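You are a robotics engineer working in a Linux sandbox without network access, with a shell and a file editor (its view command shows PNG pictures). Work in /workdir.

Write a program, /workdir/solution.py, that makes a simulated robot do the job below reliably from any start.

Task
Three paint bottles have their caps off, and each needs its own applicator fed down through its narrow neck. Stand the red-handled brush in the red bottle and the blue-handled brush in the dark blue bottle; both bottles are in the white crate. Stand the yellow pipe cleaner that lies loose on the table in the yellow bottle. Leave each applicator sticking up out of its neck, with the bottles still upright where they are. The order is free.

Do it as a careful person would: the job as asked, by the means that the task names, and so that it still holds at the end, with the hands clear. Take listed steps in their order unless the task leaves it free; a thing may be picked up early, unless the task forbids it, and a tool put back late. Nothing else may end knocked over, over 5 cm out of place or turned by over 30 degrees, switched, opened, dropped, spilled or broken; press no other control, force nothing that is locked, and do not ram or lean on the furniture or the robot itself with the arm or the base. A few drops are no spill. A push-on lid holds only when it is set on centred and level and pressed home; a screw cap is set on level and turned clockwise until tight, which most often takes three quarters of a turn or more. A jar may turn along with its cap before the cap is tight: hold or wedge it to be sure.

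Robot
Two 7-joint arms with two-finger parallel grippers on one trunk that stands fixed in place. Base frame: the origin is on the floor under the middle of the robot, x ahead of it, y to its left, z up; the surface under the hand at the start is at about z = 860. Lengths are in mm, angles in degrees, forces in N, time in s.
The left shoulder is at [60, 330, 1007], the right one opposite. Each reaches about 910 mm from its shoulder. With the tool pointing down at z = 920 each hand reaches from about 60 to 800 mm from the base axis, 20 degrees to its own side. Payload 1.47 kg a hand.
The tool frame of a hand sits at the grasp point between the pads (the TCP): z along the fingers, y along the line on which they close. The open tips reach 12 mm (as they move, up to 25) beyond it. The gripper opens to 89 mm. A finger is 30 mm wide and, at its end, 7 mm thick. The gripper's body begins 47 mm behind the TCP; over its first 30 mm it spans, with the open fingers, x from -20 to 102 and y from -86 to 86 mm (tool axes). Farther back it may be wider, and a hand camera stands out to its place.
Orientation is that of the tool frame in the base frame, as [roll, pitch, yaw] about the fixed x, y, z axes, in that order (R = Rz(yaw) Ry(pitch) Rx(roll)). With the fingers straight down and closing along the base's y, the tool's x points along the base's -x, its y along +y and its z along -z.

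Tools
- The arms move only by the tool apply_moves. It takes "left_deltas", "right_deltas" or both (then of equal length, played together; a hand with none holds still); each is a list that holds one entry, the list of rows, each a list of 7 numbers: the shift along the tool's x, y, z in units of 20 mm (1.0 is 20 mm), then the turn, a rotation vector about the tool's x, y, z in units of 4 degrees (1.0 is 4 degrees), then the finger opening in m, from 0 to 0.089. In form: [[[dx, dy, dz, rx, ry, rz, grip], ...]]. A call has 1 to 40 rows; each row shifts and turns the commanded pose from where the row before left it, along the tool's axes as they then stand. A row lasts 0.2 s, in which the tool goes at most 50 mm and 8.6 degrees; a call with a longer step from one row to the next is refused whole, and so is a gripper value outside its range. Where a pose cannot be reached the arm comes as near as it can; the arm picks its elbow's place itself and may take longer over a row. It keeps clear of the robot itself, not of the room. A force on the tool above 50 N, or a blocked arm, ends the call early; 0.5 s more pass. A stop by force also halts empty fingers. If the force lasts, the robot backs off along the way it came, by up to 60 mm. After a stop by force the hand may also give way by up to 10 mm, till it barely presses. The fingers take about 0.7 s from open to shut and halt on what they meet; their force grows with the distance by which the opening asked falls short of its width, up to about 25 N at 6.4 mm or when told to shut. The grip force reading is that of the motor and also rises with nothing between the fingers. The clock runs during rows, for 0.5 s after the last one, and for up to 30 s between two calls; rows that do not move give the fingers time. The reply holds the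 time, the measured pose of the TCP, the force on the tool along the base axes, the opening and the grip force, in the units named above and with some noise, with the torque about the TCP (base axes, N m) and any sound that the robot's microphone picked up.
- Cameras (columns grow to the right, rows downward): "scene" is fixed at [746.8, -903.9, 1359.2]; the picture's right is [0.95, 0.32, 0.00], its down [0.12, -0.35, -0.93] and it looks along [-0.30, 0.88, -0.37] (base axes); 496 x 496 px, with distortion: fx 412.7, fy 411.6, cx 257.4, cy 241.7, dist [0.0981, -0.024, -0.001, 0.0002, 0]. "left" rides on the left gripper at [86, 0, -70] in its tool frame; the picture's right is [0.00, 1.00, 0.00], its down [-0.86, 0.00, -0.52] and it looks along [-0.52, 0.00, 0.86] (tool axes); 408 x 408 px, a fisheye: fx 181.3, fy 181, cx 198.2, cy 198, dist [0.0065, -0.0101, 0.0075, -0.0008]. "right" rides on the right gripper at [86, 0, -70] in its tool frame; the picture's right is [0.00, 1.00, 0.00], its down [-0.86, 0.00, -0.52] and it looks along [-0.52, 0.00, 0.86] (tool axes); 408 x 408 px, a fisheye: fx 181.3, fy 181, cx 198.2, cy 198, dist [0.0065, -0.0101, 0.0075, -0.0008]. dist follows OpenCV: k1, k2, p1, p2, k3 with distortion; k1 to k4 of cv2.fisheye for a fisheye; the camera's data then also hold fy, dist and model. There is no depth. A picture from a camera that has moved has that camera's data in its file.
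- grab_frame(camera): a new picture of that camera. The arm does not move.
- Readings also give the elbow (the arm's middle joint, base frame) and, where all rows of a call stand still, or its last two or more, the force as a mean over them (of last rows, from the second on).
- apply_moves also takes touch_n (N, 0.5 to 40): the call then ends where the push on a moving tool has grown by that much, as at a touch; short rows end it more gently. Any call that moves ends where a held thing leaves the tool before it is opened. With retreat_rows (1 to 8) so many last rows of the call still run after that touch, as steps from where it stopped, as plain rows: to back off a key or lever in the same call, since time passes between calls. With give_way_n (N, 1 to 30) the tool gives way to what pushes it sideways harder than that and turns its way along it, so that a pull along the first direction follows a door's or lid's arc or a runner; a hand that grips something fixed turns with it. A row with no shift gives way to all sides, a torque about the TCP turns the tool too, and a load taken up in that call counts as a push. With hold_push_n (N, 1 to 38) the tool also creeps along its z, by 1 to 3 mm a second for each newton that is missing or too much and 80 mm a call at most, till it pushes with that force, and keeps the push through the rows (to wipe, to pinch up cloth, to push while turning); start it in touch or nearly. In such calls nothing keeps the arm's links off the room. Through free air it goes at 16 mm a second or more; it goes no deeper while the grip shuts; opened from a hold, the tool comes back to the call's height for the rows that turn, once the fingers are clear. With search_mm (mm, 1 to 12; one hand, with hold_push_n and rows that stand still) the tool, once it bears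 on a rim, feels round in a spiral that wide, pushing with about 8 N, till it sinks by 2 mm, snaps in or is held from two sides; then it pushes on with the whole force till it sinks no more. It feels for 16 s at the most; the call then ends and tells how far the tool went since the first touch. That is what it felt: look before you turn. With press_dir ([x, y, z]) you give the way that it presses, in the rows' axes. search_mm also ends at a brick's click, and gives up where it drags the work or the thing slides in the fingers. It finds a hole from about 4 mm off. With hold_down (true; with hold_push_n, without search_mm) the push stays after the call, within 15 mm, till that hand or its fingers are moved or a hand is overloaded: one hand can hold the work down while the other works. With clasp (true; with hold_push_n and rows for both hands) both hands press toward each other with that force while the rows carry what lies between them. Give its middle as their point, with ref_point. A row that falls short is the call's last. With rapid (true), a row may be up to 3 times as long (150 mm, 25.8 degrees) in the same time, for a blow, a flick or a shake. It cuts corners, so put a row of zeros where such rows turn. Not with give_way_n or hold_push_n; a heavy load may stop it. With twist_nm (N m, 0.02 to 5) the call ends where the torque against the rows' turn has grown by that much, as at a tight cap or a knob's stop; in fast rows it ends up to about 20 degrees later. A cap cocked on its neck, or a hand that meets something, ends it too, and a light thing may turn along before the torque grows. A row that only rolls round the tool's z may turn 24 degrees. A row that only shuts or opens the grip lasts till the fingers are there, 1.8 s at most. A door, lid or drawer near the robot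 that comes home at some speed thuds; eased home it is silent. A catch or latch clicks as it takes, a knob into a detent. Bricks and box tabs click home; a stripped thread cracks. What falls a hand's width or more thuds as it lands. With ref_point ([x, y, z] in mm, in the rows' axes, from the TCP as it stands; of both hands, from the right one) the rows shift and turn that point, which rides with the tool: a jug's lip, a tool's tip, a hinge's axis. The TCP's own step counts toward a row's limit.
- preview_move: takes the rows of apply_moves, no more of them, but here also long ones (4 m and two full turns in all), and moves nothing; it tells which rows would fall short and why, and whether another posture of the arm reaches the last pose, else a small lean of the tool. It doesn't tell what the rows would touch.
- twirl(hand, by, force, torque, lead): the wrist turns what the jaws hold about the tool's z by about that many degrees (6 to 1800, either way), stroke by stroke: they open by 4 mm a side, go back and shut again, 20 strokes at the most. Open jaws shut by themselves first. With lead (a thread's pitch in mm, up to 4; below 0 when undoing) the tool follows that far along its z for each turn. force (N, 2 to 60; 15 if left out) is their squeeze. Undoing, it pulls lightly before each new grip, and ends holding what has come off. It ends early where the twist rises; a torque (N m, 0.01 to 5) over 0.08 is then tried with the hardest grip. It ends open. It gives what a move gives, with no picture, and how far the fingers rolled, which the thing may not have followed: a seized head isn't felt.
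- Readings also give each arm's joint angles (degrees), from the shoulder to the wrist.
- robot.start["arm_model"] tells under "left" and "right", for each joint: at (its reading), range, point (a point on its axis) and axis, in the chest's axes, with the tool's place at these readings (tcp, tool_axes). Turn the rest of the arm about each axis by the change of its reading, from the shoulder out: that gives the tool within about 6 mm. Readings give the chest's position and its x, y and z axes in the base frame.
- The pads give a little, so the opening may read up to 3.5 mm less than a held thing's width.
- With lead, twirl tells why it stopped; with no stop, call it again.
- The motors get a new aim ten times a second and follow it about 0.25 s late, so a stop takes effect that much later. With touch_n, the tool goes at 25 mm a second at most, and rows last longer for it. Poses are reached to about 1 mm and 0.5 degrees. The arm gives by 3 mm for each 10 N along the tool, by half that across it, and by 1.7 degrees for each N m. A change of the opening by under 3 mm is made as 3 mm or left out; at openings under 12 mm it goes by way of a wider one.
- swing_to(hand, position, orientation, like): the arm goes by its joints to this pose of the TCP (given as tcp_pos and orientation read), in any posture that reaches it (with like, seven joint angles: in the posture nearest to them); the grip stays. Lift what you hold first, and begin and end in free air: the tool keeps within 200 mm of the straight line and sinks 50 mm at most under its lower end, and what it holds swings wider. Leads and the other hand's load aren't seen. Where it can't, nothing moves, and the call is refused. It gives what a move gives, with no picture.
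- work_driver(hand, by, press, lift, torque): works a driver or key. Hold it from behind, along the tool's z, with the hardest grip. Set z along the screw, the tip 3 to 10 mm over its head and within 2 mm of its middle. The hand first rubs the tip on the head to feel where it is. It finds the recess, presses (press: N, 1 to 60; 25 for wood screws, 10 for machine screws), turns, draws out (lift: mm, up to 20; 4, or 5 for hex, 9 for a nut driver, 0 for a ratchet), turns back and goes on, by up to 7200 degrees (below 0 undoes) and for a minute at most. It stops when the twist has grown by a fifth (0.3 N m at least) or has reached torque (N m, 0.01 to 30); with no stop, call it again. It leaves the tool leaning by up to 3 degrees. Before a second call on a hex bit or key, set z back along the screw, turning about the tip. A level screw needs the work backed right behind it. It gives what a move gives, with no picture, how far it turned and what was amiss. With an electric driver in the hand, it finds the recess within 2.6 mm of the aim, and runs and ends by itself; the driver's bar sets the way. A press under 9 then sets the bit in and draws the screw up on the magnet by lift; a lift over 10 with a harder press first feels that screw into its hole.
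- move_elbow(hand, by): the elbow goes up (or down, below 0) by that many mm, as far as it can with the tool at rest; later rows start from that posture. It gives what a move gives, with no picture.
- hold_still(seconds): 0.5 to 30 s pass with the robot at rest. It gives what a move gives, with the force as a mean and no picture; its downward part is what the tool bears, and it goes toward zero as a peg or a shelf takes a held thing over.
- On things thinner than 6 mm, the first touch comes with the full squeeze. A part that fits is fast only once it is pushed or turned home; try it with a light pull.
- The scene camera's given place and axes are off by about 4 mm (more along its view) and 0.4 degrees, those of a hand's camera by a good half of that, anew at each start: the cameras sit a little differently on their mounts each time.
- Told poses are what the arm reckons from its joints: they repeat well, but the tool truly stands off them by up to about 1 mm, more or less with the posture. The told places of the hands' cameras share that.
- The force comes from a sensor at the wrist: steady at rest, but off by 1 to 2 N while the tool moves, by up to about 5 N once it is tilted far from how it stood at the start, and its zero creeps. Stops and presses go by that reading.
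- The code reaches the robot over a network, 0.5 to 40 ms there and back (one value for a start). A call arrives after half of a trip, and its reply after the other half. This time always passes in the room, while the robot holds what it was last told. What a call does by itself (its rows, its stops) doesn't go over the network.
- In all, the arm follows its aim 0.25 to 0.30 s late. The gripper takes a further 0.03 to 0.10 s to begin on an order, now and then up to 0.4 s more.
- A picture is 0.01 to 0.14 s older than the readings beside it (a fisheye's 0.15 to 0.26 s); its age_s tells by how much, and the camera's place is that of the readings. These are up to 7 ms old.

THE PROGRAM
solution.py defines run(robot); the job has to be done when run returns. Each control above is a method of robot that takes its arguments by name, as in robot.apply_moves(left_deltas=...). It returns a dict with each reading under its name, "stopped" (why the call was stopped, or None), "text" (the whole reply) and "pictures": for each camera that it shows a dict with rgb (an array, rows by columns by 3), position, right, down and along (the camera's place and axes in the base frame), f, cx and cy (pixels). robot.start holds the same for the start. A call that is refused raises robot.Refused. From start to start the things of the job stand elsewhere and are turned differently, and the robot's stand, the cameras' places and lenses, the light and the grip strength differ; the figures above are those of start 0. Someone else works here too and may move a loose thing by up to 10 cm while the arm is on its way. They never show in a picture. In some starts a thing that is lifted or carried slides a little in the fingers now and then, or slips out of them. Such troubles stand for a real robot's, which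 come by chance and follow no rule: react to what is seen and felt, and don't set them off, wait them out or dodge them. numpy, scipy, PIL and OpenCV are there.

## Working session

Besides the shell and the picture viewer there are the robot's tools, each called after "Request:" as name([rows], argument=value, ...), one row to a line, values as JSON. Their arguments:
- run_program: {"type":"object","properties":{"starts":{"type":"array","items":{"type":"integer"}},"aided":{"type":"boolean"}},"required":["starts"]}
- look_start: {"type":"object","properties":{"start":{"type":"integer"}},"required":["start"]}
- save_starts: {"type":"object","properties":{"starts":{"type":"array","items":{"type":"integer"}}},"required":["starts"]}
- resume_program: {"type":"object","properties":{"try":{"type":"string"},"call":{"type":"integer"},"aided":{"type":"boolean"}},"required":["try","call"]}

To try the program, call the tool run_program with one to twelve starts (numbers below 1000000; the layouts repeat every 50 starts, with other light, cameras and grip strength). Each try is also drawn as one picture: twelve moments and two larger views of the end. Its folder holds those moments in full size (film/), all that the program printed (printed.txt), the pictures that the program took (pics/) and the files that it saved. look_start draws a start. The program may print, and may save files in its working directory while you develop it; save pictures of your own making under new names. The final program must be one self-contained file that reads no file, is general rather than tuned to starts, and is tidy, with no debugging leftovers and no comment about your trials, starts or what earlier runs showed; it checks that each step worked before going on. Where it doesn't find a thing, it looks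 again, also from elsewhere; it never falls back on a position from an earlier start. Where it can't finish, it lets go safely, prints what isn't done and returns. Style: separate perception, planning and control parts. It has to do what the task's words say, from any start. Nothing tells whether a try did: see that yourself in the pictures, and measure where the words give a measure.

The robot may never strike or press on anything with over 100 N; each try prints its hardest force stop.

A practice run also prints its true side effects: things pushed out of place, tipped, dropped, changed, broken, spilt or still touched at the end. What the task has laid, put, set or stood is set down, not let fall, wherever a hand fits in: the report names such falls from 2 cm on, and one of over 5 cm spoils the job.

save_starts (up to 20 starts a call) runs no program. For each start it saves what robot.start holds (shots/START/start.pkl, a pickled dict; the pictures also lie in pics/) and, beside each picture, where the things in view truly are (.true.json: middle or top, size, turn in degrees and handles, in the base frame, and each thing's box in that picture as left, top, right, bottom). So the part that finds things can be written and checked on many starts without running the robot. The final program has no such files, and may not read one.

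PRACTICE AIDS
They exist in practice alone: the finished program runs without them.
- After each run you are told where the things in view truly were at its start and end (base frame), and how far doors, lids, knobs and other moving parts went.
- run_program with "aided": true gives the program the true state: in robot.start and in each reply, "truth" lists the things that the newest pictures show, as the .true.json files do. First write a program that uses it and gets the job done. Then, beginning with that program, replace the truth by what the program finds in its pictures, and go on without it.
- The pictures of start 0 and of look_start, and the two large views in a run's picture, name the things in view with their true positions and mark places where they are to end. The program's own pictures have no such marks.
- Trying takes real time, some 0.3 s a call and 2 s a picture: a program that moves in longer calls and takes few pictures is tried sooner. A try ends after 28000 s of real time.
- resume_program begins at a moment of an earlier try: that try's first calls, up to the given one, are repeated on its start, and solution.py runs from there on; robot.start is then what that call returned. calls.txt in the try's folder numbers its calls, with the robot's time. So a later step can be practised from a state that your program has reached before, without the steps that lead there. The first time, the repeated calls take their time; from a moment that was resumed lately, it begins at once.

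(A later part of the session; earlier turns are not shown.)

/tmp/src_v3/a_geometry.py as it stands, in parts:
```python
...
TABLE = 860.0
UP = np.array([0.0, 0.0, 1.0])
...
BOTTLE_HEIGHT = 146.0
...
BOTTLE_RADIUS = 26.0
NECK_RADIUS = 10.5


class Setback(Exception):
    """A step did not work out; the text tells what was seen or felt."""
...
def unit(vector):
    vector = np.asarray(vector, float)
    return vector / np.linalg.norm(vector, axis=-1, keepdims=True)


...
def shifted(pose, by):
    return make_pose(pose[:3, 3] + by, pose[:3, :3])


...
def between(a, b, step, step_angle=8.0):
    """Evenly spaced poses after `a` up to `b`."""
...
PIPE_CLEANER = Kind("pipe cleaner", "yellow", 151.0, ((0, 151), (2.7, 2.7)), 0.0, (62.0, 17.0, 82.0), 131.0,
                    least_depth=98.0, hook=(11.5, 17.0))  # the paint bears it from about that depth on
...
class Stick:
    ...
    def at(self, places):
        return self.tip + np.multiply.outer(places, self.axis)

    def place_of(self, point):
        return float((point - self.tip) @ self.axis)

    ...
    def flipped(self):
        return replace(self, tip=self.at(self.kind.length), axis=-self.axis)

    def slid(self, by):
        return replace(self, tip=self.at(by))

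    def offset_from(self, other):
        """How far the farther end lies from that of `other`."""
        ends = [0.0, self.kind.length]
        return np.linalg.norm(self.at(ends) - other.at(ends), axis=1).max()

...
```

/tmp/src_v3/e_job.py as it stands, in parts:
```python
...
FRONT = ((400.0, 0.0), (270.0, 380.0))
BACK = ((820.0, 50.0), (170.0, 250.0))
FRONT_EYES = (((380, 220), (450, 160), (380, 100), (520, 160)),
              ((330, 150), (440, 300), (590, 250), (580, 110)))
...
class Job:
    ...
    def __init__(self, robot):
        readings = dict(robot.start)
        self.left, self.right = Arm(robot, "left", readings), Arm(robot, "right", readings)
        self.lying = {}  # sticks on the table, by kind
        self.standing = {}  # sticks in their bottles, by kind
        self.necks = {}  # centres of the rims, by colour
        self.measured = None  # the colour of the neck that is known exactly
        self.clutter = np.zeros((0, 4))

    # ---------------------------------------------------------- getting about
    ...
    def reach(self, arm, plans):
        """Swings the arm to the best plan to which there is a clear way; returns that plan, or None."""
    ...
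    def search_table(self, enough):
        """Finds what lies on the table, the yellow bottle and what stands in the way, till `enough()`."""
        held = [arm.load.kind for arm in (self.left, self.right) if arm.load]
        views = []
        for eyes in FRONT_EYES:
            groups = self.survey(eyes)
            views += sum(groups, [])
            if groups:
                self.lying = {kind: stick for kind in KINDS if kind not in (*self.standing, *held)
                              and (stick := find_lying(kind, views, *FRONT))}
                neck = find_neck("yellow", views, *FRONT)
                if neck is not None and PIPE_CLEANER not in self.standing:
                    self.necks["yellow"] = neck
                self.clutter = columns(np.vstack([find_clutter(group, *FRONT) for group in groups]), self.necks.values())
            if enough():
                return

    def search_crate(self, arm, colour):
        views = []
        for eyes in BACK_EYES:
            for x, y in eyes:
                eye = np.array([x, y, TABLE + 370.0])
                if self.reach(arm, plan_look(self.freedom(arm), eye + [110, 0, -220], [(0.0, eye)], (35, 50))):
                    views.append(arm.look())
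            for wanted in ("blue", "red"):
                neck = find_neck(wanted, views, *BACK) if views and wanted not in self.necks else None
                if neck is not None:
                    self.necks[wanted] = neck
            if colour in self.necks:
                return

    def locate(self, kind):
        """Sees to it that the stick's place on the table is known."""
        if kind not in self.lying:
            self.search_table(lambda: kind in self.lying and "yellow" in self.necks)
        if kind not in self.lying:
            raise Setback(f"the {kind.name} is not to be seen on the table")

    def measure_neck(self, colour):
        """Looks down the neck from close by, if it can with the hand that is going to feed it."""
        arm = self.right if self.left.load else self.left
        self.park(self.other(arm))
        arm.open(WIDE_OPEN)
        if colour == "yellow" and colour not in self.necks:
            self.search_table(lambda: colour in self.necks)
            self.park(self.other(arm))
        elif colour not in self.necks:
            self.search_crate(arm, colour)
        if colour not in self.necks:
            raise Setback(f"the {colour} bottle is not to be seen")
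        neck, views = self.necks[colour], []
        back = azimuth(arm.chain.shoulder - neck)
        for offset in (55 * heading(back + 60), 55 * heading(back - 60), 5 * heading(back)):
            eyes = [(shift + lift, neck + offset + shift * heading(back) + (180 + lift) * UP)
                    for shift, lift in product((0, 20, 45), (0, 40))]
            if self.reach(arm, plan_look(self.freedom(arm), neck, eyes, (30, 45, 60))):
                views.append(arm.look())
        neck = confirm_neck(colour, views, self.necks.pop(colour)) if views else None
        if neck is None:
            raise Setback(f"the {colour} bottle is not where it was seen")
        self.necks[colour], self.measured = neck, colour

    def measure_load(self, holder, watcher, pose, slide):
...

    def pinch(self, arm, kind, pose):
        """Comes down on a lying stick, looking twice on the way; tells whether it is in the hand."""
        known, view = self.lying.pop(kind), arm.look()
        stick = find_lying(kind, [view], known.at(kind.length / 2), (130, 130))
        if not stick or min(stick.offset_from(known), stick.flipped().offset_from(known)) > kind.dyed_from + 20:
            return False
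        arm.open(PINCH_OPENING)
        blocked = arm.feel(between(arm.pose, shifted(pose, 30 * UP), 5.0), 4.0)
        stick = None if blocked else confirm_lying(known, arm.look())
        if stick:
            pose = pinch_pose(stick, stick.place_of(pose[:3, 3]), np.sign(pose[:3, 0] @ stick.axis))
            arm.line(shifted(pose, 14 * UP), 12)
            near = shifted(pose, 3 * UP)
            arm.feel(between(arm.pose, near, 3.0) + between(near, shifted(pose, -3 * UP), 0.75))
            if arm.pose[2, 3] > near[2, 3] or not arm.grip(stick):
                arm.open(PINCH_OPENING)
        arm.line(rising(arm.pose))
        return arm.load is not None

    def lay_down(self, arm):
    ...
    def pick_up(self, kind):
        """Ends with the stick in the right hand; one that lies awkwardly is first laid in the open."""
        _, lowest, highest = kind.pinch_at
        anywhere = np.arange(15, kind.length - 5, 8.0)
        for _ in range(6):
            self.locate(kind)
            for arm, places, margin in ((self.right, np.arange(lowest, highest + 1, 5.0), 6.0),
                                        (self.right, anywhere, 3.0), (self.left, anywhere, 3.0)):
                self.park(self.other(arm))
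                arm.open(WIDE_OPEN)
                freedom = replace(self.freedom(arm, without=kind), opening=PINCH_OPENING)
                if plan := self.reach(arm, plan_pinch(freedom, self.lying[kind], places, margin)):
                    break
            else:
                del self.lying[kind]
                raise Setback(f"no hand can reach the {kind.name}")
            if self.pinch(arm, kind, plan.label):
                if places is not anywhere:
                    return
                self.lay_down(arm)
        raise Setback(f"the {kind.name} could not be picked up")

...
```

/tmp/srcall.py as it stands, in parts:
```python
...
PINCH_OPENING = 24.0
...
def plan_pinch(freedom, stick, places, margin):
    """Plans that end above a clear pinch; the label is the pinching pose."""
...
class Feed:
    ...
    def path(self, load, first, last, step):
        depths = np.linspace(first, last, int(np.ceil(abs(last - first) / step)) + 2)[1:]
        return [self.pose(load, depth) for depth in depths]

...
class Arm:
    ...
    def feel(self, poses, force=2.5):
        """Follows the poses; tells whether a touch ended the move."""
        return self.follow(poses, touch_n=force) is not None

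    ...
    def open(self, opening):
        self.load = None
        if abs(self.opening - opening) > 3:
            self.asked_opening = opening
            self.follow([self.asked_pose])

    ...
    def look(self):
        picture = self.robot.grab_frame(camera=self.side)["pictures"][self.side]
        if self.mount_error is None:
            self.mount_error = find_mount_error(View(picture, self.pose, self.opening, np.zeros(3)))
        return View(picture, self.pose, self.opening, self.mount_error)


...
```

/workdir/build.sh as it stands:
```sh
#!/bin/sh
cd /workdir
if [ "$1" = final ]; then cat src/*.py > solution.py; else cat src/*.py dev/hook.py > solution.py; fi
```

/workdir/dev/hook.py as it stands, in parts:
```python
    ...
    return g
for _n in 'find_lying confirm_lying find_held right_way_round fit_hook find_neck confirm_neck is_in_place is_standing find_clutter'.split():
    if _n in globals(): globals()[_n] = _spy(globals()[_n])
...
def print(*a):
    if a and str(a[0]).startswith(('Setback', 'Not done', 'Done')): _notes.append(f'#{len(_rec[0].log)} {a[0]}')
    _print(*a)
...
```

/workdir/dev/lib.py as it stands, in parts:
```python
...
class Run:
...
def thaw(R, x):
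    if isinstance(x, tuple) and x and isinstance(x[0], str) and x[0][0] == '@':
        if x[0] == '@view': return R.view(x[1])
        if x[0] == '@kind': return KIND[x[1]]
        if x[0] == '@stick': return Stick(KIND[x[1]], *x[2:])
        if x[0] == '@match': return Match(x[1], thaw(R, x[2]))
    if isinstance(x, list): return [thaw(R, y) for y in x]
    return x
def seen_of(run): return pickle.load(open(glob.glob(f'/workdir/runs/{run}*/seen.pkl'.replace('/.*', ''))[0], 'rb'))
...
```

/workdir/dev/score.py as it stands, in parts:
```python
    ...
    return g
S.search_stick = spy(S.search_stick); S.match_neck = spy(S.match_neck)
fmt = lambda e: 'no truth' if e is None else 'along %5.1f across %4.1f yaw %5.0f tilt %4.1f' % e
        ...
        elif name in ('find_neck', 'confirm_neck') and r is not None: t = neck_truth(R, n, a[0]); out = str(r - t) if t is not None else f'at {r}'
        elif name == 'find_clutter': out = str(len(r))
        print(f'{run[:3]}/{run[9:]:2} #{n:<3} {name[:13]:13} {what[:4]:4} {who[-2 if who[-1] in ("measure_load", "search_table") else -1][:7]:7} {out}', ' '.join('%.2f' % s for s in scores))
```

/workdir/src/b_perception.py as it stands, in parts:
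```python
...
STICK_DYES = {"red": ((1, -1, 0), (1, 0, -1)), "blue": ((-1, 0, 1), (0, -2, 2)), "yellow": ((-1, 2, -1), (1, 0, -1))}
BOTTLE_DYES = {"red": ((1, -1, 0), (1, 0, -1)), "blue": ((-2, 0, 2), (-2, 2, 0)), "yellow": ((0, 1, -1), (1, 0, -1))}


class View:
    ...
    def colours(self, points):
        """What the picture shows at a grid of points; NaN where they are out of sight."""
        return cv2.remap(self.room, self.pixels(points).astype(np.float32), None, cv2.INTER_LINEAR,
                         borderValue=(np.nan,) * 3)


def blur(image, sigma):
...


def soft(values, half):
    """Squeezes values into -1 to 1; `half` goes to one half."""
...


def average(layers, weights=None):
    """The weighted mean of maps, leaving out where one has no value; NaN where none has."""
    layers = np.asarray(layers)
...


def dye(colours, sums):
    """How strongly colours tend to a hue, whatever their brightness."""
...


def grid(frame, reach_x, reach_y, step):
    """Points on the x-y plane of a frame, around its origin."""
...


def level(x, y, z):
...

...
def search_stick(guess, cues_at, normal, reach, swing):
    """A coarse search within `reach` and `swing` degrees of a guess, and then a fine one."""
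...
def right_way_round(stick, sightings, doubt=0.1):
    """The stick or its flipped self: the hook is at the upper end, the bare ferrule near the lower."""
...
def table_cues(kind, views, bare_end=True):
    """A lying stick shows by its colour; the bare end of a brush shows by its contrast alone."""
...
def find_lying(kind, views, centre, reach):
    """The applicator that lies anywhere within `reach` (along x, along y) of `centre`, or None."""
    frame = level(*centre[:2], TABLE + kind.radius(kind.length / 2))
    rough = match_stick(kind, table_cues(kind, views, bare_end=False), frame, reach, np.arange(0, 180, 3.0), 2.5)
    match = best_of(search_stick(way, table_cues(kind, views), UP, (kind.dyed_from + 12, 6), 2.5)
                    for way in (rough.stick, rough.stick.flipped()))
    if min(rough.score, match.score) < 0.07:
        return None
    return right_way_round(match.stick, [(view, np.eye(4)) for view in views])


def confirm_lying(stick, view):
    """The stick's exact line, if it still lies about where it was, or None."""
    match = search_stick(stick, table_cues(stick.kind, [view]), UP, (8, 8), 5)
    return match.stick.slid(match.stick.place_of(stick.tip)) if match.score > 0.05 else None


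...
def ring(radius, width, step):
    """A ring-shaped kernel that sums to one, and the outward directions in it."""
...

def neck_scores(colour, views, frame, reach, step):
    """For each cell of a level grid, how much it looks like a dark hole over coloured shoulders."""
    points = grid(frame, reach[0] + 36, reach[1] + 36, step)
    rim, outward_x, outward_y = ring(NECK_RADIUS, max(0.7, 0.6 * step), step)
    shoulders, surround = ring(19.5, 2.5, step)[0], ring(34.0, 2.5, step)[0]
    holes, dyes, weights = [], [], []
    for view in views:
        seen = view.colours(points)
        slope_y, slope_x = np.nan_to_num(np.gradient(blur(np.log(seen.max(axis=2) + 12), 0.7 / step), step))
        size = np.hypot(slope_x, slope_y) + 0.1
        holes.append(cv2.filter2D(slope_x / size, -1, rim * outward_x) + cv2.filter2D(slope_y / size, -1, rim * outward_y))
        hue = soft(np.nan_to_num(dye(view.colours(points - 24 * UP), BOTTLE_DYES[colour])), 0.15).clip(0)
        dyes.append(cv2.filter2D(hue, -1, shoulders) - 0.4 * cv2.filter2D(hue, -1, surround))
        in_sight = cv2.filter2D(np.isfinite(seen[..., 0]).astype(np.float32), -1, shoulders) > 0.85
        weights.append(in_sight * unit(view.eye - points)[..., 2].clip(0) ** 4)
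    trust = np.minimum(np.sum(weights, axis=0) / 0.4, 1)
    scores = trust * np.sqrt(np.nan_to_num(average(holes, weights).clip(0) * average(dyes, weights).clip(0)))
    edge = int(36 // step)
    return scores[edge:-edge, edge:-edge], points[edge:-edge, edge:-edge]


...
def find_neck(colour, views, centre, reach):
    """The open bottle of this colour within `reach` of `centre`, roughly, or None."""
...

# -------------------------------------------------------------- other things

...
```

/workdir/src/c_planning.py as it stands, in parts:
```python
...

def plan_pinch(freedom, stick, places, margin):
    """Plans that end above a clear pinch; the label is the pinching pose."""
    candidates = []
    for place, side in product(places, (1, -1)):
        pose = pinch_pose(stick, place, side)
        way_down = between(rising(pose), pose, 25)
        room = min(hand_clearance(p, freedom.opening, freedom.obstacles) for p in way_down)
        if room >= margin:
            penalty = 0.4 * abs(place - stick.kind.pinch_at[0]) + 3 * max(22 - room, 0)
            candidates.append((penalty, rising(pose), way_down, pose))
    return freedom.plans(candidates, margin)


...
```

```bash
cd /workdir && python3 - <<'E'
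def sub(p, a, b):
    s=open(p).read(); assert s.count(a)==1, (p,a,s.count(a)); open(p,'w').write(s.replace(a,b))
g='src/a_geometry.py'; p='src/b_perception.py'; j='src/e_job.py'
sub(g,'''NECK_RADIUS = 10.5
''','''NECK_RADIUS = 10.5
CRATE_FLOOR = TABLE + 7.0
RIM_HEIGHTS = {"red": CRATE_FLOOR + BOTTLE_HEIGHT, "blue": CRATE_FLOOR + BOTTLE_HEIGHT, "yellow": TABLE + BOTTLE_HEIGHT}
''')
sub(p,'''"yellow": ((0, 1, -1), (1, 0, -1))}
''','''"yellow": ((-0.8, 1.8, -1), (1, 0, -1))}
NECK_SCORES = {"red": 0.36, "blue": 0.26, "yellow": 0.27}  # the least that a neck gets from close above
''')
sub(p,'''    if min(rough.score, match.score) < 0.07:
        return None
    return right_way_round(match.stick, [(view, np.eye(4)) for view in views])
''','''    if min(rough.score, match.score) < 0.05:
        return None
    return right_way_round(match.stick, [(view, np.eye(4)) for view in views], doubt=0.0)
''')
sub(p,'''    """The stick's exact line, if it still lies about where it was, or None."""
    match = search_stick(stick, table_cues(stick.kind, [view]), UP, (8, 8), 5)
    return match.stick.slid(match.stick.place_of(stick.tip)) if match.score > 0.05 else None
''','''    """The stick as seen from close by, if it still lies about where it was, or None."""
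    match = search_stick(stick, table_cues(stick.kind, [view]), UP, (100, 8), 5)
    if match.score < 0.03 or match.stick.offset_from(stick) > 25:
        return None
    return right_way_round(match.stick, [(view, np.eye(4))]) if stick.kind.hook else match.stick
''')
s=open(p).read()
a=s.index('def neck_scores('); b=s.index('# -------------------------------------------------------------- other things')
s=s[:a]+'''def neck_scores(colour, views, centre, reach, step):
    """For each point of a grid at the rim's height, how much it looks like a dark hole over coloured shoulders."""
    points = grid(level(*centre[:2], RIM_HEIGHTS[colour]), reach[0] + 36, reach[1] + 36, step)
    rim, outward_x, outward_y = ring(NECK_RADIUS, max(0.7, 0.6 * step), step)
    shoulders, surround = ring(19.5, 2.5, step)[0], ring(34.0, 2.5, step)[0]
    holes, dyes, weights = [], [], []
    for view in views:
        seen = view.colours(points)
        slope_y, slope_x = np.nan_to_num(np.gradient(blur(np.log(seen.max(axis=2) + 12), 0.7 / step), step))
        size = np.hypot(slope_x, slope_y) + 0.1
        holes.append(cv2.filter2D(slope_x / size, -1, rim * outward_x) + cv2.filter2D(slope_y / size, -1, rim * outward_y))
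        hue = soft(np.nan_to_num(dye(view.colours(points - 24 * UP), BOTTLE_DYES[colour])), 0.15).clip(0)
        dyes.append(cv2.filter2D(hue, -1, shoulders) - 0.4 * cv2.filter2D(hue, -1, surround))
        in_sight = cv2.filter2D(np.isfinite(seen[..., 0]).astype(np.float32), -1, shoulders) > 0.85
        weights.append(in_sight * unit(view.eye - points)[..., 2].clip(0) ** 4)
    trust = np.minimum(np.sum(weights, axis=0) / 0.4, 1)
    scores = trust * np.sqrt(np.nan_to_num(average(holes, weights).clip(0) * average(dyes, weights).clip(0)))
    edge = int(36 // step)
    return scores[edge:-edge, edge:-edge], points[edge:-edge, edge:-edge]


def find_necks(colours, views, centre, reach, decoys):
    """Rough centres of the rims, by colour, of bottles that stand near each other within `reach` of `centre`.

    Decoys are places that did not bear a closer look; they count for less.
    """
    step, near = 1.5, 130.0
    maps = {colour: neck_scores(colour, views, centre, reach, step) for colour in colours}
    for (scores, points), decoy in product(maps.values(), decoys):
        scores[np.linalg.norm(points - decoy, axis=2) < 30] *= 0.6
    necks = {}
    for colour, (scores, points) in maps.items():
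        company = sum(ndimage.maximum_filter(maps[other][0], int(2 * near / step)) for other in colours if other != colour)
        best = (scores + company).argmax()
        if scores.flat[best] > 0.5 * NECK_SCORES[colour]:
            necks[colour] = points.reshape(-1, 3)[best]
    return necks


def confirm_neck(colour, views, neck):
    """The exact centre of the rim, from views close above it, or None."""
    scores, points = neck_scores(colour, views, neck, (22, 22), 0.5)
    return points.reshape(-1, 3)[scores.argmax()] if scores.max() > NECK_SCORES[colour] else None


def is_in_place(colour, views, neck):
    """Whether views from the side show the bottle about where it was measured."""
    return neck_scores(colour, views, neck, (12, 12), 1.0)[0].max() > 0.4 * NECK_SCORES[colour]


'''+s[b:]
open(p,'w').write(s)

sub(j,'''FRONT_EYES = (((380, 220), (450, 160), (380, 100), (520, 160)),''','''FRONT_EYES = (((300, 160), (380, 220), (380, 100), (450, 160), (520, 160)),''')
sub(j,'''        self.clutter = np.zeros((0, 4))
''','''        self.decoys = []  # places that looked like a neck only from afar
        self.clutter = np.zeros((0, 4))
''')
sub(j,'''                neck = find_neck("yellow", views, *FRONT)
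                if neck is not None and PIPE_CLEANER not in self.standing:
                    self.necks["yellow"] = neck
''','''                if self.measured != "yellow":
                    self.necks.update(find_necks(["yellow"], views, *FRONT, self.decoys))
''')
sub(j,'''            for wanted in ("blue", "red"):
                neck = find_neck(wanted, views, *BACK) if views and wanted not in self.necks else None
                if neck is not None:
                    self.necks[wanted] = neck
''','''            if views:
                self.necks = {**find_necks(["blue", "red"], views, *BACK, self.decoys), **self.necks}
''')
sub(j,'''        neck = confirm_neck(colour, views, self.necks.pop(colour)) if views else None
        if neck is None:
            raise Setback(f"the {colour} bottle is not where it was seen")
        self.necks[colour], self.measured = neck, colour
''','''        exact = confirm_neck(colour, views, neck) if views else None
        if exact is None:
            self.decoys.append(self.necks.pop(colour))
            raise Setback(f"the {colour} bottle is not where it was seen")
        self.necks[colour], self.measured = exact, colour
''')
sub(j,'''    def pinch(self, arm, kind, pose):
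        """Comes down on a lying stick, looking twice on the way; tells whether it is in the hand."""
        known, view = self.lying.pop(kind), arm.look()
        stick = find_lying(kind, [view], known.at(kind.length / 2), (130, 130))
        if not stick or min(stick.offset_from(known), stick.flipped().offset_from(known)) > kind.dyed_from + 20:
            return False
        arm.open(PINCH_OPENING)
        blocked = arm.feel(between(arm.pose, shifted(pose, 30 * UP), 5.0), 4.0)
        stick = None if blocked else confirm_lying(known, arm.look())
        if stick:
''','''    def pinch(self, arm, kind, pose, sure):
        """Comes down on a lying stick, looking twice on the way; tells whether it is in the hand.

        If its place is `sure`, it may be hidden by glare in these two pictures.
        """
        known, view = self.lying.pop(kind), arm.look()
        stick = find_lying(kind, [view], known.at(kind.length / 2), (130, 130))
        moved = not stick or min(stick.offset_from(known), stick.flipped().offset_from(known)) > kind.dyed_from + 20
        if moved and not sure:
            return False
        arm.open(PINCH_OPENING)
        blocked = arm.feel(between(arm.pose, shifted(pose, 30 * UP), 5.0), 4.0)
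        stick = None if blocked else confirm_lying(known, arm.look()) or (known if sure else None)
        if stick and stick.axis @ known.axis < 0:
            self.lying[kind] = stick
        elif stick:
''')
sub(j,'''        for _ in range(6):
            self.locate(kind)
''','''        last = None
        for _ in range(6):
            self.locate(kind)
            stick = self.lying[kind]
''')
sub(j,'plan_pinch(freedom, self.lying[kind], places, margin)','plan_pinch(freedom, stick, places, margin)')
sub(j,'''            if self.pinch(arm, kind, plan.label):
                if places is not anywhere:
                    return
                self.lay_down(arm)
''','''            if self.pinch(arm, kind, plan.label, sure=last is not None and stick.offset_from(last) < 10):
                if places is not anywhere:
                    return
                self.lay_down(arm)
            last = stick
''')
sub('dev/hook.py','find_neck confirm','find_necks confirm')
E
sed -n 1,200p dev/fake.py | cut -c1-220
```

```text
"""Kinematic stand-in for the robot with true positions as perception: tests the planning on all layouts."""
import sys, json, time; sys.path.insert(0, '/workdir/dev')
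from lib import *
import srcall as S
class Fake:
    class Refused(Exception): pass
    def __init__(s, n, tweak=None):
        s.start = pickle.load(open(f'/workdir/shots/{n}/start.pkl', 'rb')); s.r = dict(s.start); s.ch = {h: Chain(s.start, h) for h in ('left', 'right')}
        s.T = layout(n); s.log = []; s.travelled = 0
    def put(s, h, q):
        t = s.ch[h].forward(q)[0][0]; s.travelled += np.abs(q - s.r[h + '_joint angles']).max()
        s.r.update({h + '_tcp_pos': t[:3, 3], h + '_orientation': roll_pitch_yaw(t), h + '_joint angles': q, 'stopped': None}); s.log.append((h, q, t))
        import traceback
        if VERBOSE: print('   ', h[0], '/'.join(f.name for f in traceback.extract_stack() if 'srcall' in f.filename and f.name not in ('run', 'persist', '<lambda>', 'stand', 'follow', 'travel')), t[:3, 3].round(), q.roun
        return dict(s.r)
    def swing_to(s, hand, position, orientation, like):
        goal = make_pose(position, Rotation.from_euler('xyz', orientation, degrees=True).as_matrix())
        return s.put(hand, s.ch[hand].solve(goal, like, 10)[0][0])
    def apply_moves(s, touch_n=None, **k):
        (key, (rows,)), = k.items(); h = key.split('_')[0]; p = pose_of(s.r, h); q = np.array(s.r[h + '_joint angles']); stop = None
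        arm = getattr(s.job, h)
        for row in rows:
            assert np.linalg.norm(row[:3]) * 20 <= 50 and np.linalg.norm(row[3:6]) * 4 <= 8.6, row
            p = p @ make_pose(np.array(row[:3]) * 20, Rotation.from_rotvec(np.array(row[3:6]) * 4, degrees=True).as_matrix()); q = s.ch[h].solve(p, q, 10)[0][0]
            if touch_n and (hand_bottom(p, 20) < TABLE + 0.3 or arm.load and arm.held.axis[2] > .8 and arm.load.moved(p).place_of(s.job.necks[arm.load.kind.colour]) > BOTTLE_DEPTH): stop = 'touch'; break
        s.r[h + '_opening'] = max(rows[-1][6] * 1000, 5); r = s.put(h, q); r['stopped'] = stop; return r
    def grab_frame(s, camera): return {'pictures': {camera: s.start['pictures'][camera]}}
def layout(n):
    T = {}
    for f in glob.glob(f'/workdir/shots/{n}/pics/*.true.json'):
        d = json.load(open(f)); d = d['things'] if isinstance(d, dict) else d
        for t in d: T[(t['name'], tuple(t.get('centre', t.get('top'))))] = t
    return list(T.values())
VERBOSE = '-v' in sys.argv; SHOW = '-s' in sys.argv
def trial(n):
    robot = Fake(n); by = lambda name: [t for t in robot.T if t['name'] == name]
    red = np.array(by('paint red')[0]['top']) + 142 * UP
    yb = by('paint yellow')
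    necks = {'red': red, 'blue': red + [48, 37, 0], 'yellow': np.array(yb[0]['top']) + 142 * UP}
    sticks = {}
    for k, t in zip((BLUE_BRUSH, RED_BRUSH), by('art brush')):
        ax = -heading(t['yaw']); sticks[k] = Stick(k, np.array(t['centre']) - 112.5 * ax - UP, ax, -UP)
    assert len(sticks) == 2
    sticks[PIPE_CLEANER] = Stick(PIPE_CLEANER, red * [1, 1, 0] + [309.5 - 800, -275 + 13, 862.7], heading(180), unit([0, .3, -1]))
    rim = lambda c, r, z: [red * [1, 1, 0] + [*c, z] + r * heading(a) for a in range(0, 360, 10)]
    S.find_lying = lambda kind, *a: sticks[kind]
    S.confirm_lying = lambda stick, *a: stick
    S.find_neck = lambda c, *a: necks[c]
    S.confirm_neck = lambda c, *a: necks[c]
    S.find_clutter = lambda *a: np.array(rim((-257, -240), 45, 946) + rim((-300, 258), 34, 920) + rim((-176, 50), 60, 884))
    S.find_held = lambda load, *a: load
    S.fit_hook = lambda stick, *a: Match(1, stick)
    S.right_way_round = lambda stick, *a: stick
    S.is_in_place = lambda *a: True
    S.is_standing = lambda *a: True
    S.find_mount_error = lambda v: np.zeros(3)
    init = S.Job.__dict__.get('_init', S.Job.__init__); S.Job._init = init
    def hooked(self, r): init(self, r); r.job = self
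    S.Job.__init__ = hooked
    lay = S.Job.__dict__.get('_lay', S.Job.lay_down); S.Job._lay = lay
    def lay2(self, arm):
        load = arm.load; print('lay down', load.kind.name, arm.side); lay(self, arm); st = load.moved(robot.log[-3][2]); sticks[load.kind] = replace(st, tip=st.tip * [1, 1, 0] + 863 * UP, bend=np.cross(UP, st.axis))
    S.Job.lay_down = lay2
    feed = S.Job.__dict__.get('_aim', S.Job.aim); S.Job._aim = feed
    def aim2(self, c):
        r = feed(self, c); e = self.right.pose[:3, :3] @ CAMERA_PLACE + self.right.pose[:3, 3] - r[0].neck
        (VERBOSE or c == 'yellow' or SHOW) and print(f'   {c}: swerve {r[0].direction - azimuth(r[0].neck - self.left.chain.shoulder):.0f} lean {r[0].lean} q', self.left.joints.round(), f'eye {(azimuth(e) - r[0].directio
    S.Job.aim = aim2
    t = time.time(); print('start', n); S.run(robot); print(f'   {len(robot.log)} moves, joint travel {robot.travelled:.0f}, top {max(l[2][2,3] for l in robot.log):.0f}, {time.time() - t:.0f}s', flush=True)
if __name__ == '__main__':
    for n in [a for a in sys.argv[1:] if a[0] != '-']:
        try: trial(int(n))
        except (IndexError, AssertionError) as e: print('start', n, 'no truth', repr(e))
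```

```bash
cd /workdir && sed -i "s/S.find_neck = lambda c, \*a: necks\[c\]/S.find_necks = lambda cs, *a: {c: necks[c] for c in cs}/" dev/fake.py && sed -i "s/S.search_stick = spy(S.search_stick); S.match_neck = spy(S.match_neck)/S.search_stick = spy(S.search_stick)\n_ns = S.neck_scores\ndef ns(*a):\n    r = _ns(*a); scores.append(r[0].max()); return r\nS.neck_scores = ns/; s/elif name == 'find_clutter'/elif name == 'find_necks': out = ' '.join(f'{c} {p - t if (t := neck_truth(R, n, c)) is not None else p}' for c, p in r.items())\n        elif name == 'find_clutter'/" dev/score.py && python3 dev/fake.py 2 10 16 26 2>&1 | cut -c1-200 | tail -20 && ./build.sh && python3 - <<'E'
import sys; sys.path.insert(0,'dev')
from lib import *
import time
for run in ('013_start10/.','012_start5/.'):
    R=Run(run)
    for name,n,a,r,who in seen_of(run):
        if name=='find_neck' and n<30:
            a=thaw(R,a); t=time.time(); print(a[0],r,find_necks(['yellow'] if a[0]=='yellow' else ['blue','red'],*a[1:],[]),round(time.time()-t,1))
E
```

```text
start 2
   yellow: swerve 0 lean 0 q [ 59. -12.  -0. 124.   0.   8.  -0.] eye -65 deg 190 [ -57.  -39.   -1.  147.   56.  124. -136.]
Done: all three applicators stand in their bottles.
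   127 moves, joint travel 3637, top 1295, 11s
start 10
   yellow: swerve -35 lean 0 q [ 38. -48.   3. 140.  61.  66. -79.] eye 90 deg 150 [ 12. -19.  -0. 127.  56.  99. -98.]
Done: all three applicators stand in their bottles.
   121 moves, joint travel 3433, top 1295, 9s
start 16
lay down pipe cleaner right
   yellow: swerve 0 lean 0 q [ 61. -29.  -0. 138.   0.  11.  -0.] eye -45 deg 150 [ -32.  -36.   -1.  146.   58.  120. -136.]
Done: all three applicators stand in their bottles.
   151 moves, joint travel 4350, top 1334, 14s
start 26
lay down pipe cleaner right
   yellow: swerve 0 lean 0 q [ 68. -14.  -0. 126.  -0.   8.  -0.] eye -65 deg 190 [ -89.  -48.   -4.  150.   37.  145. -149.]
Done: all three applicators stand in their bottles.
   147 moves, joint travel 3994, top 1295, 11s
yellow [ 656.5 -171.  1007. ] {'yellow': array([ 196.,  -27., 1006.])} 0.8
blue [ 848.5   75.5 1014. ] {'blue': array([ 848.5,   75.5, 1013. ]), 'red': array([ 800.5,   36.5, 1013. ])} 0.3
red [ 800.5   36.5 1014. ] {'blue': array([ 848.5,   75.5, 1013. ]), 'red': array([ 800.5,   36.5, 1013. ])} 0.3
yellow [ 538.    0. 1007.] {'yellow': array([ 539.5,    1.5, 1006. ])} 0.8
blue [ 898.   23. 1014.] {'blue': array([ 899.5,   23. , 1013. ]), 'red': array([ 850. ,  -14.5, 1013. ])} 0.3
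red [ 850.   -14.5 1014. ] {'blue': array([ 899.5,   23. , 1013. ]), 'red': array([ 850. ,  -14.5, 1013. ])} 0.3
```

Request:
run_program(starts=[10,16,19,20,21,22,23,24,25,26,27,36], aided=true)

```text
start 10: the program crashed; ended at 16 s after 18 calls; force stops 0; side effects: none; picture: runs/014_start10/film.png
truly, at the start (base frame, mm): art brush middle [374.0, -48.0, 865.0], turned 10.0 degrees; paint red top [800.0, 37.0, 871.0], turned 180.0 degrees; art brush middle [330.0, 121.0, 865.0], turned -133.0 degrees; paint blue top [848.0, 74.0, 871.0], turned 180.0 degrees; pipe cleaner middle [226.0, -222.0, 855.0], turned 90.0 degrees; paint yellow top [194.0, -27.0, 864.0], turned 83.0 degrees; scribbled scrap middle [474.0, 159.0, 860.0], turned -152.0 degrees; mixing pot middle [500.0, 295.0, 890.0], turned 180.0 degrees; paint bottle middle [194.0, -27.0, 933.0], turned 83.0 degrees; paint bowl middle [543.0, -203.0, 918.0], turned 180.0 degrees; paint bowl middle [543.0, -203.0, 910.0], turned 180.0 degrees; paint bowl middle [543.0, -203.0, 903.0], turned 180.0 degrees; paint bowl middle [543.0, -203.0, 895.0], turned 180.0 degrees; paint bowl middle [543.0, -203.0, 888.0], turned 180.0 degrees; paint pot middle [605.0, 262.0, 890.0], turned 180.0 degrees; left snap tab of the clear bead box middle [488.0, -363.0, 890.0], turned to -0.0 degrees (shut 0.0, open 60.0)
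truly, at the end (base frame, mm): art brush middle [374.0, -48.0, 865.0], turned 10.0 degrees; paint red top [800.0, 37.0, 871.0], turned 180.0 degrees; art brush middle [330.0, 121.0, 865.0], turned -133.0 degrees; paint blue top [848.0, 74.0, 871.0], turned 180.0 degrees; pipe cleaner middle [226.0, -222.0, 855.0], turned 90.0 degrees; paint yellow top [194.0, -27.0, 864.0], turned 83.0 degrees; paint bowl middle [543.0, -203.0, 918.0], turned 180.0 degrees; mixing pot middle [500.0, 295.0, 890.0], turned 180.0 degrees; paint bowl middle [543.0, -203.0, 910.0], turned 180.0 degrees; paint bowl middle [543.0, -203.0, 903.0], turned 180.0 degrees; paint bowl middle [543.0, -203.0, 895.0], turned 180.0 degrees; paint bowl middle [543.0, -203.0, 888.0], turned 180.0 degrees; scribbled scrap middle [474.0, 159.0, 860.0], turned -152.0 degrees; paint pot middle [605.0, 262.0, 890.0], turned 180.0 degrees; craft feather middle [667.0, -210.0, 931.0], turned 147.0 degrees; craft feather middle [666.0, -212.0, 929.0], turned 147.0 degrees
truly, parts that move: left snap tab of the clear bead box turns from 0 (shut) to 60 (open) degrees: -0 at the start, -0 to -0 on the way, -0 at the end
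...................................................................................................................................................................................................................................................................................................................................................................................................................................................................................................................................................................................................................................................................................................................................................................................................................................................................................................................................................................................................................................................................................................................................................................................

cpu 1.6
Traceback (most recent call last):
  File "solution.py", line 1554, in run
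    try: _run(rec)
         ~~~~^^^^^
  File "solution.py", line 1497, in run
    persist(lambda: job.stand(kind), 4)
    ~~~~~~~^^^^^^^^^^^^^^^^^^^^^^^^^^^^
  File "solution.py", line 1487, in persist
    return step()
  File "solution.py", line 1497, in <lambda>
    persist(lambda: job.stand(kind), 4)
                    ~~~~~~~~~^^^^^^
  File "solution.py", line 1461, in stand
    self.locate(kind)
    ~~~~~~~~~~~^^^^^^
  File "solution.py", line 1239, in locate
    self.search_table(lambda: kind in self.lying and "yellow" in self.necks)
    ~~~~~~~~~~~~~~~~~^^^^^^^^^^^^^^^^^^^^^^^^^^^^^^^^^^^^^^^^^^^^^^^^^^^^^^^
  File "solution.py", line 1217, in search_table
    and (stick := find_lying(kind, views, *FRONT))}
                  ~~~~~~~~~~^^^^^^^^^^^^^^^^^^^^^
  File "solution.py", line 1519, in g
    try: r = f(*a)
             ~^^^^
  File "solution.py", line 443, in find_lying
    return right_way_round(match.stick, [(view, np.eye(4)) for view in views], doubt=0.0)
TypeError: _spy.<locals>.g() got an unexpected keyword argument 'doubt'

start 16: the program crashed; ended at 17 s after 18 calls; force stops 0; side effects: none; picture: runs/014_start16/film.png
truly, at the start (base frame, mm): art brush middle [310.0, -42.0, 865.0], turned 166.0 degrees; paint red top [850.0, 87.0, 871.0], turned 180.0 degrees; art brush middle [323.0, 195.0, 865.0], turned -32.0 degrees; paint blue top [898.0, 124.0, 871.0], turned 180.0 degrees; pipe cleaner middle [276.0, -172.0, 855.0], turned 90.0 degrees; paint yellow top [305.0, -119.0, 864.0], turned 3.0 degrees; paint bottle middle [305.0, -119.0, 933.0], turned 3.0 degrees; scribbled scrap middle [524.0, 209.0, 860.0], turned -152.0 degrees; paint bowl middle [593.0, -153.0, 918.0], turned 180.0 degrees; paint bowl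 middle [593.0, -153.0, 910.0], turned 180.0 degrees; paint bowl middle [593.0, -153.0, 903.0], turned 180.0 degrees; paint bowl middle [593.0, -153.0, 895.0], turned 180.0 degrees; left snap tab of the clear bead box middle [538.0, -313.0, 890.0], turned to -0.0 degrees (shut 0.0, open 60.0); paint bowl middle [593.0, -153.0, 888.0], turned 180.0 degrees; mixing pot middle [550.0, 345.0, 890.0], turned 180.0 degrees; foil dish middle [674.0, 137.0, 872.0], turned 180.0 degrees
truly, at the end (base frame, mm): art brush middle [310.0, -42.0, 865.0], turned 166.0 degrees; paint red top [850.0, 87.0, 871.0], turned 180.0 degrees; art brush middle [323.0, 195.0, 865.0], turned -32.0 degrees; paint blue top [898.0, 124.0, 871.0], turned 180.0 degrees; pipe cleaner middle [276.0, -172.0, 855.0], turned 90.0 degrees; paint yellow top [305.0, -119.0, 864.0], turned 3.0 degrees; paint bottle middle [305.0, -119.0, 933.0], turned 3.0 degrees; paint bowl middle [593.0, -153.0, 918.0], turned 180.0 degrees; paint bowl middle [593.0, -153.0, 910.0], turned 180.0 degrees; paint bowl middle [593.0, -153.0, 903.0], turned 180.0 degrees; scribbled scrap middle [524.0, 209.0, 860.0], turned -152.0 degrees; paint bowl middle [593.0, -153.0, 895.0], turned 180.0 degrees; mixing pot middle [550.0, 345.0, 890.0], turned 180.0 degrees; paint bowl middle [593.0, -153.0, 888.0], turned 180.0 degrees; left snap tab of the clear bead box middle [538.0, -313.0, 890.0], turned to -0.0 degrees (shut 0.0, open 60.0); wooden bead middle [573.0, -275.0, 869.0], turned 180.0 degrees
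truly, parts that move: left snap tab of the clear bead box turns from 0 (shut) to 60 (open) degrees: -0 at the start, -0 to -0 on the way, -0 at the end
...................................................................................................................................................................................................................................................................................................................................................................................................................................................................................................................................................................................................................................................................................................................................................................................................................................................................................................................................................................................................................................................................................................................................................................................

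cpu 1.4
Traceback (most recent call last):
  File "solution.py", line 1554, in run
    try: _run(rec)
         ~~~~^^^^^
  File "solution.py", line 1497, in run
    persist(lambda: job.stand(kind), 4)
    ~~~~~~~^^^^^^^^^^^^^^^^^^^^^^^^^^^^
  File "solution.py", line 1487, in persist
    return step()
  File "solution.py", line 1497, in <lambda>
    persist(lambda: job.stand(kind), 4)
                    ~~~~~~~~~^^^^^^
  File "solution.py", line 1461, in stand
    self.locate(kind)
    ~~~~~~~~~~~^^^^^^
  File "solution.py", line 1239, in locate
    self.search_table(lambda: kind in self.lying and "yellow" in self.necks)
    ~~~~~~~~~~~~~~~~~^^^^^^^^^^^^^^^^^^^^^^^^^^^^^^^^^^^^^^^^^^^^^^^^^^^^^^^
  File "solution.py", line 1217, in search_table
    and (stick := find_lying(kind, views, *FRONT))}
                  ~~~~~~~~~~^^^^^^^^^^^^^^^^^^^^^
  File "solution.py", line 1519, in g
    try: r = f(*a)
             ~^^^^
  File "solution.py", line 443, in find_lying
    return right_way_round(match.stick, [(view, np.eye(4)) for view in views], doubt=0.0)
TypeError: _spy.<locals>.g() got an unexpected keyword argument 'doubt'

start 19: the program crashed; ended at 18 s after 18 calls; force stops 0; side effects: none; picture: runs/014_start19/film.png
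truly, at the start (base frame, mm): art brush middle [252.0, -74.0, 865.0], turned 146.0 degrees; paint red top [800.0, 37.0, 871.0], turned 180.0 degrees; art brush middle [234.0, 114.0, 865.0], turned -40.0 degrees; paint blue top [848.0, 74.0, 871.0], turned 180.0 degrees; pipe cleaner middle [226.0, -222.0, 855.0], turned 90.0 degrees; paint yellow top [448.0, -243.0, 864.0], turned -17.0 degrees; paint bottle middle [448.0, -243.0, 933.0], turned -17.0 degrees; paint bowl middle [543.0, -203.0, 918.0], turned 180.0 degrees; left snap tab of the clear bead box middle [488.0, -363.0, 890.0], turned to -0.0 degrees (shut 0.0, open 60.0); paint bowl middle [543.0, -203.0, 910.0], turned 180.0 degrees; paint bowl middle [543.0, -203.0, 903.0], turned 180.0 degrees; paint bowl middle [543.0, -203.0, 895.0], turned 180.0 degrees; paint bowl middle [543.0, -203.0, 888.0], turned 180.0 degrees; clear bead box lid middle [545.0, -431.0, 892.0], turned to -0.0 degrees (shut 0.0, open 100.0); clear bead box middle [544.0, -431.0, 875.0], turned -179.0 degrees; craft feather middle [675.0, -209.0, 937.0], turned 151.0 degrees
truly, at the end (base frame, mm): art brush middle [252.0, -74.0, 865.0], turned 146.0 degrees; paint red top [800.0, 37.0, 871.0], turned 180.0 degrees; art brush middle [234.0, 114.0, 865.0], turned -40.0 degrees; paint blue top [848.0, 74.0, 871.0], turned 180.0 degrees; pipe cleaner middle [226.0, -222.0, 855.0], turned 90.0 degrees; paint yellow top [448.0, -243.0, 864.0], turned -17.0 degrees; paint bottle middle [448.0, -243.0, 933.0], turned -17.0 degrees; paint bowl middle [543.0, -203.0, 918.0], turned 180.0 degrees; mixing pot middle [500.0, 295.0, 890.0], turned 180.0 degrees; paint bowl middle [543.0, -203.0, 910.0], turned 180.0 degrees; paint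 bowl middle [543.0, -203.0, 903.0], turned 180.0 degrees; paint bowl middle [543.0, -203.0, 895.0], turned 180.0 degrees; paint bowl middle [543.0, -203.0, 888.0], turned 180.0 degrees; scribbled scrap middle [474.0, 159.0, 860.0], turned -152.0 degrees; paint pot middle [605.0, 262.0, 890.0], turned 180.0 degrees; craft feather middle [667.0, -210.0, 931.0], turned 147.0 degrees
truly, parts that move: left snap tab of the clear bead box turns from 0 (shut) to 60 (open) degrees: -0 at the start, -0 to -0 on the way, -0 at the end; clear bead box lid turns from 0 (shut) to 100 (open) degrees: -0 at the start, -0 to -0 on the way, -0 at the end
...................................................................................................................................................................................................................................................................................................................................................................................................................................................................................................................................................................................................................................................................................................................................................................................................................................................................................................................................................................................................................................................................................................................................................................................

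cpu 1.6
Traceback (most recent call last):
  File "solution.py", line 1554, in run
    try: _run(rec)
         ~~~~^^^^^
  File "solution.py", line 1497, in run
    persist(lambda: job.stand(kind), 4)
    ~~~~~~~^^^^^^^^^^^^^^^^^^^^^^^^^^^^
  File "solution.py", line 1487, in persist
    return step()
  File "solution.py", line 1497, in <lambda>
    persist(lambda: job.stand(kind), 4)
                    ~~~~~~~~~^^^^^^
  File "solution.py", line 1461, in stand
    self.locate(kind)
    ~~~~~~~~~~~^^^^^^
  File "solution.py", line 1239, in locate
    self.search_table(lambda: kind in self.lying and "yellow" in self.necks)
    ~~~~~~~~~~~~~~~~~^^^^^^^^^^^^^^^^^^^^^^^^^^^^^^^^^^^^^^^^^^^^^^^^^^^^^^^
  File "solution.py", line 1217, in search_table
    and (stick := find_lying(kind, views, *FRONT))}
                  ~~~~~~~~~~^^^^^^^^^^^^^^^^^^^^^
  File "solution.py", line 1519, in g
    try: r = f(*a)
             ~^^^^
  File "solution.py", line 443, in find_lying
    return right_way_round(match.stick, [(view, np.eye(4)) for view in views], doubt=0.0)
TypeError: _spy.<locals>.g() got an unexpected keyword argument 'doubt'

start 20: the program crashed; ended at 18 s after 18 calls; force stops 0; side effects: none; picture: runs/014_start20/film.png
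truly, at the start (base frame, mm): art brush middle [421.0, -104.0, 865.0], turned -157.0 degrees; paint red top [800.0, -13.0, 871.0], turned 180.0 degrees; art brush middle [285.0, 85.0, 865.0], turned -51.0 degrees; paint blue top [848.0, 24.0, 871.0], turned 180.0 degrees; pipe cleaner middle [226.0, -272.0, 855.0], turned 90.0 degrees; paint yellow top [431.0, -205.0, 864.0], turned 9.0 degrees; paint bottle middle [431.0, -205.0, 933.0], turned 9.0 degrees; scribbled scrap middle [474.0, 109.0, 860.0], turned -152.0 degrees; paint bowl middle [543.0, -253.0, 918.0], turned 180.0 degrees; mixing pot middle [500.0, 245.0, 890.0], turned 180.0 degrees; paint bowl middle [543.0, -253.0, 910.0], turned 180.0 degrees; paint bowl middle [543.0, -253.0, 903.0], turned 180.0 degrees; paint bowl middle [543.0, -253.0, 895.0], turned 180.0 degrees; paint bowl middle [543.0, -253.0, 888.0], turned 180.0 degrees; paint pot middle [605.0, 212.0, 890.0], turned 180.0 degrees; left snap tab of the clear bead box middle [488.0, -413.0, 890.0], turned to -0.0 degrees (shut 0.0, open 60.0)
truly, at the end (base frame, mm): art brush middle [421.0, -104.0, 865.0], turned -157.0 degrees; paint red top [800.0, -13.0, 871.0], turned 180.0 degrees; art brush middle [285.0, 85.0, 865.0], turned -51.0 degrees; paint blue top [848.0, 24.0, 871.0], turned 180.0 degrees; pipe cleaner middle [226.0, -272.0, 855.0], turned 90.0 degrees; paint yellow top [431.0, -205.0, 864.0], turned 9.0 degrees; paint bottle middle [431.0, -205.0, 933.0], turned 9.0 degrees; mixing pot middle [500.0, 245.0, 890.0], turned 180.0 degrees; paint bowl middle [543.0, -253.0, 918.0], turned 180.0 degrees; paint bowl middle [543.0, -253.0, 910.0], turned 180.0 degrees; paint bowl middle [543.0, -253.0, 903.0], turned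 180.0 degrees; paint pot middle [605.0, 212.0, 890.0], turned 180.0 degrees; paint bowl middle [543.0, -253.0, 895.0], turned 180.0 degrees; paint bowl middle [543.0, -253.0, 888.0], turned 180.0 degrees; scribbled scrap middle [474.0, 109.0, 860.0], turned -152.0 degrees; small plastic cup middle [690.0, -74.0, 987.0], turned 180.0 degrees
truly, parts that move: left snap tab of the clear bead box turns from 0 (shut) to 60 (open) degrees: -0 at the start, -0 to -0 on the way, -0 at the end
...................................................................................................................................................................................................................................................................................................................................................................................................................................................................................................................................................................................................................................................................................................................................................................................................................................................................................................................................................................................................................................................................................................................................................................................

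cpu 1.4
Traceback (most recent call last):
  File "solution.py", line 1554, in run
    try: _run(rec)
         ~~~~^^^^^
  File "solution.py", line 1497, in run
    persist(lambda: job.stand(kind), 4)
    ~~~~~~~^^^^^^^^^^^^^^^^^^^^^^^^^^^^
  File "solution.py", line 1487, in persist
    return step()
  File "solution.py", line 1497, in <lambda>
    persist(lambda: job.stand(kind), 4)
                    ~~~~~~~~~^^^^^^
  File "solution.py", line 1461, in stand
    self.locate(kind)
    ~~~~~~~~~~~^^^^^^
  File "solution.py", line 1239, in locate
    self.search_table(lambda: kind in self.lying and "yellow" in self.necks)
    ~~~~~~~~~~~~~~~~~^^^^^^^^^^^^^^^^^^^^^^^^^^^^^^^^^^^^^^^^^^^^^^^^^^^^^^^
  File "solution.py", line 1217, in search_table
    and (stick := find_lying(kind, views, *FRONT))}
                  ~~~~~~~~~~^^^^^^^^^^^^^^^^^^^^^
  File "solution.py", line 1519, in g
    try: r = f(*a)
             ~^^^^
  File "solution.py", line 443, in find_lying
    return right_way_round(match.stick, [(view, np.eye(4)) for view in views], doubt=0.0)
TypeError: _spy.<locals>.g() got an unexpected keyword argument 'doubt'

start 21: the program crashed; ended at 16 s after 18 calls; force stops 0; side effects: none; picture: runs/014_start21/film.png
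truly, at the start (base frame, mm): art brush middle [277.0, -115.0, 865.0], turned 144.0 degrees; paint red top [800.0, -13.0, 871.0], turned 180.0 degrees; art brush middle [253.0, 4.0, 865.0], turned -173.0 degrees; paint blue top [848.0, 24.0, 871.0], turned 180.0 degrees; pipe cleaner middle [226.0, -272.0, 855.0], turned 90.0 degrees; paint yellow top [492.0, -106.0, 864.0], turned -171.0 degrees; paint bottle middle [492.0, -106.0, 933.0], turned -171.0 degrees; paint bowl middle [543.0, -253.0, 918.0], turned 180.0 degrees; paint bowl middle [543.0, -253.0, 910.0], turned 180.0 degrees; paint bowl middle [543.0, -253.0, 903.0], turned 180.0 degrees; paint bowl middle [543.0, -253.0, 895.0], turned 180.0 degrees; paint bowl middle [543.0, -253.0, 888.0], turned 180.0 degrees; left snap tab of the clear bead box middle [488.0, -413.0, 890.0], turned to -0.0 degrees (shut 0.0, open 60.0); craft feather middle [675.0, -259.0, 937.0], turned 151.0 degrees; wide glass jar middle [685.0, -243.0, 919.0], turned 180.0 degrees; craft feather middle [692.0, -253.0, 918.0], turned 17.0 degrees
truly, at the end (base frame, mm): art brush middle [277.0, -115.0, 865.0], turned 144.0 degrees; paint red top [800.0, -13.0, 871.0], turned 180.0 degrees; art brush middle [253.0, 4.0, 865.0], turned -173.0 degrees; paint blue top [848.0, 24.0, 871.0], turned 180.0 degrees; pipe cleaner middle [226.0, -272.0, 855.0], turned 90.0 degrees; paint yellow top [492.0, -106.0, 864.0], turned -171.0 degrees; paint bottle middle [492.0, -106.0, 933.0], turned -171.0 degrees; mixing pot middle [500.0, 245.0, 890.0], turned 180.0 degrees; paint bowl middle [543.0, -253.0, 918.0], turned 180.0 degrees; paint bowl middle [543.0, -253.0, 910.0], turned 180.0 degrees; paint bowl middle [543.0, -253.0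, 903.0], turned 180.0 degrees; paint pot middle [605.0, 212.0, 890.0], turned 180.0 degrees; paint bowl middle [543.0, -253.0, 895.0], turned 180.0 degrees; paint bowl middle [543.0, -253.0, 888.0], turned 180.0 degrees; scribbled scrap middle [474.0, 109.0, 860.0], turned -152.0 degrees; small plastic cup middle [690.0, -74.0, 987.0], turned 180.0 degrees
truly, parts that move: left snap tab of the clear bead box turns from 0 (shut) to 60 (open) degrees: -0 at the start, -0 to -0 on the way, -0 at the end
...................................................................................................................................................................................................................................................................................................................................................................................................................................................................................................................................................................................................................................................................................................................................................................................................................................................................................................................................................................................................................................................................................................................................................................................

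cpu 1.6
Traceback (most recent call last):
  File "solution.py", line 1554, in run
    try: _run(rec)
         ~~~~^^^^^
  File "solution.py", line 1497, in run
    persist(lambda: job.stand(kind), 4)
    ~~~~~~~^^^^^^^^^^^^^^^^^^^^^^^^^^^^
  File "solution.py", line 1487, in persist
    return step()
  File "solution.py", line 1497, in <lambda>
    persist(lambda: job.stand(kind), 4)
                    ~~~~~~~~~^^^^^^
  File "solution.py", line 1461, in stand
    self.locate(kind)
    ~~~~~~~~~~~^^^^^^
  File "solution.py", line 1239, in locate
    self.search_table(lambda: kind in self.lying and "yellow" in self.necks)
    ~~~~~~~~~~~~~~~~~^^^^^^^^^^^^^^^^^^^^^^^^^^^^^^^^^^^^^^^^^^^^^^^^^^^^^^^
  File "solution.py", line 1217, in search_table
    and (stick := find_lying(kind, views, *FRONT))}
                  ~~~~~~~~~~^^^^^^^^^^^^^^^^^^^^^
  File "solution.py", line 1519, in g
    try: r = f(*a)
             ~^^^^
  File "solution.py", line 443, in find_lying
    return right_way_round(match.stick, [(view, np.eye(4)) for view in views], doubt=0.0)
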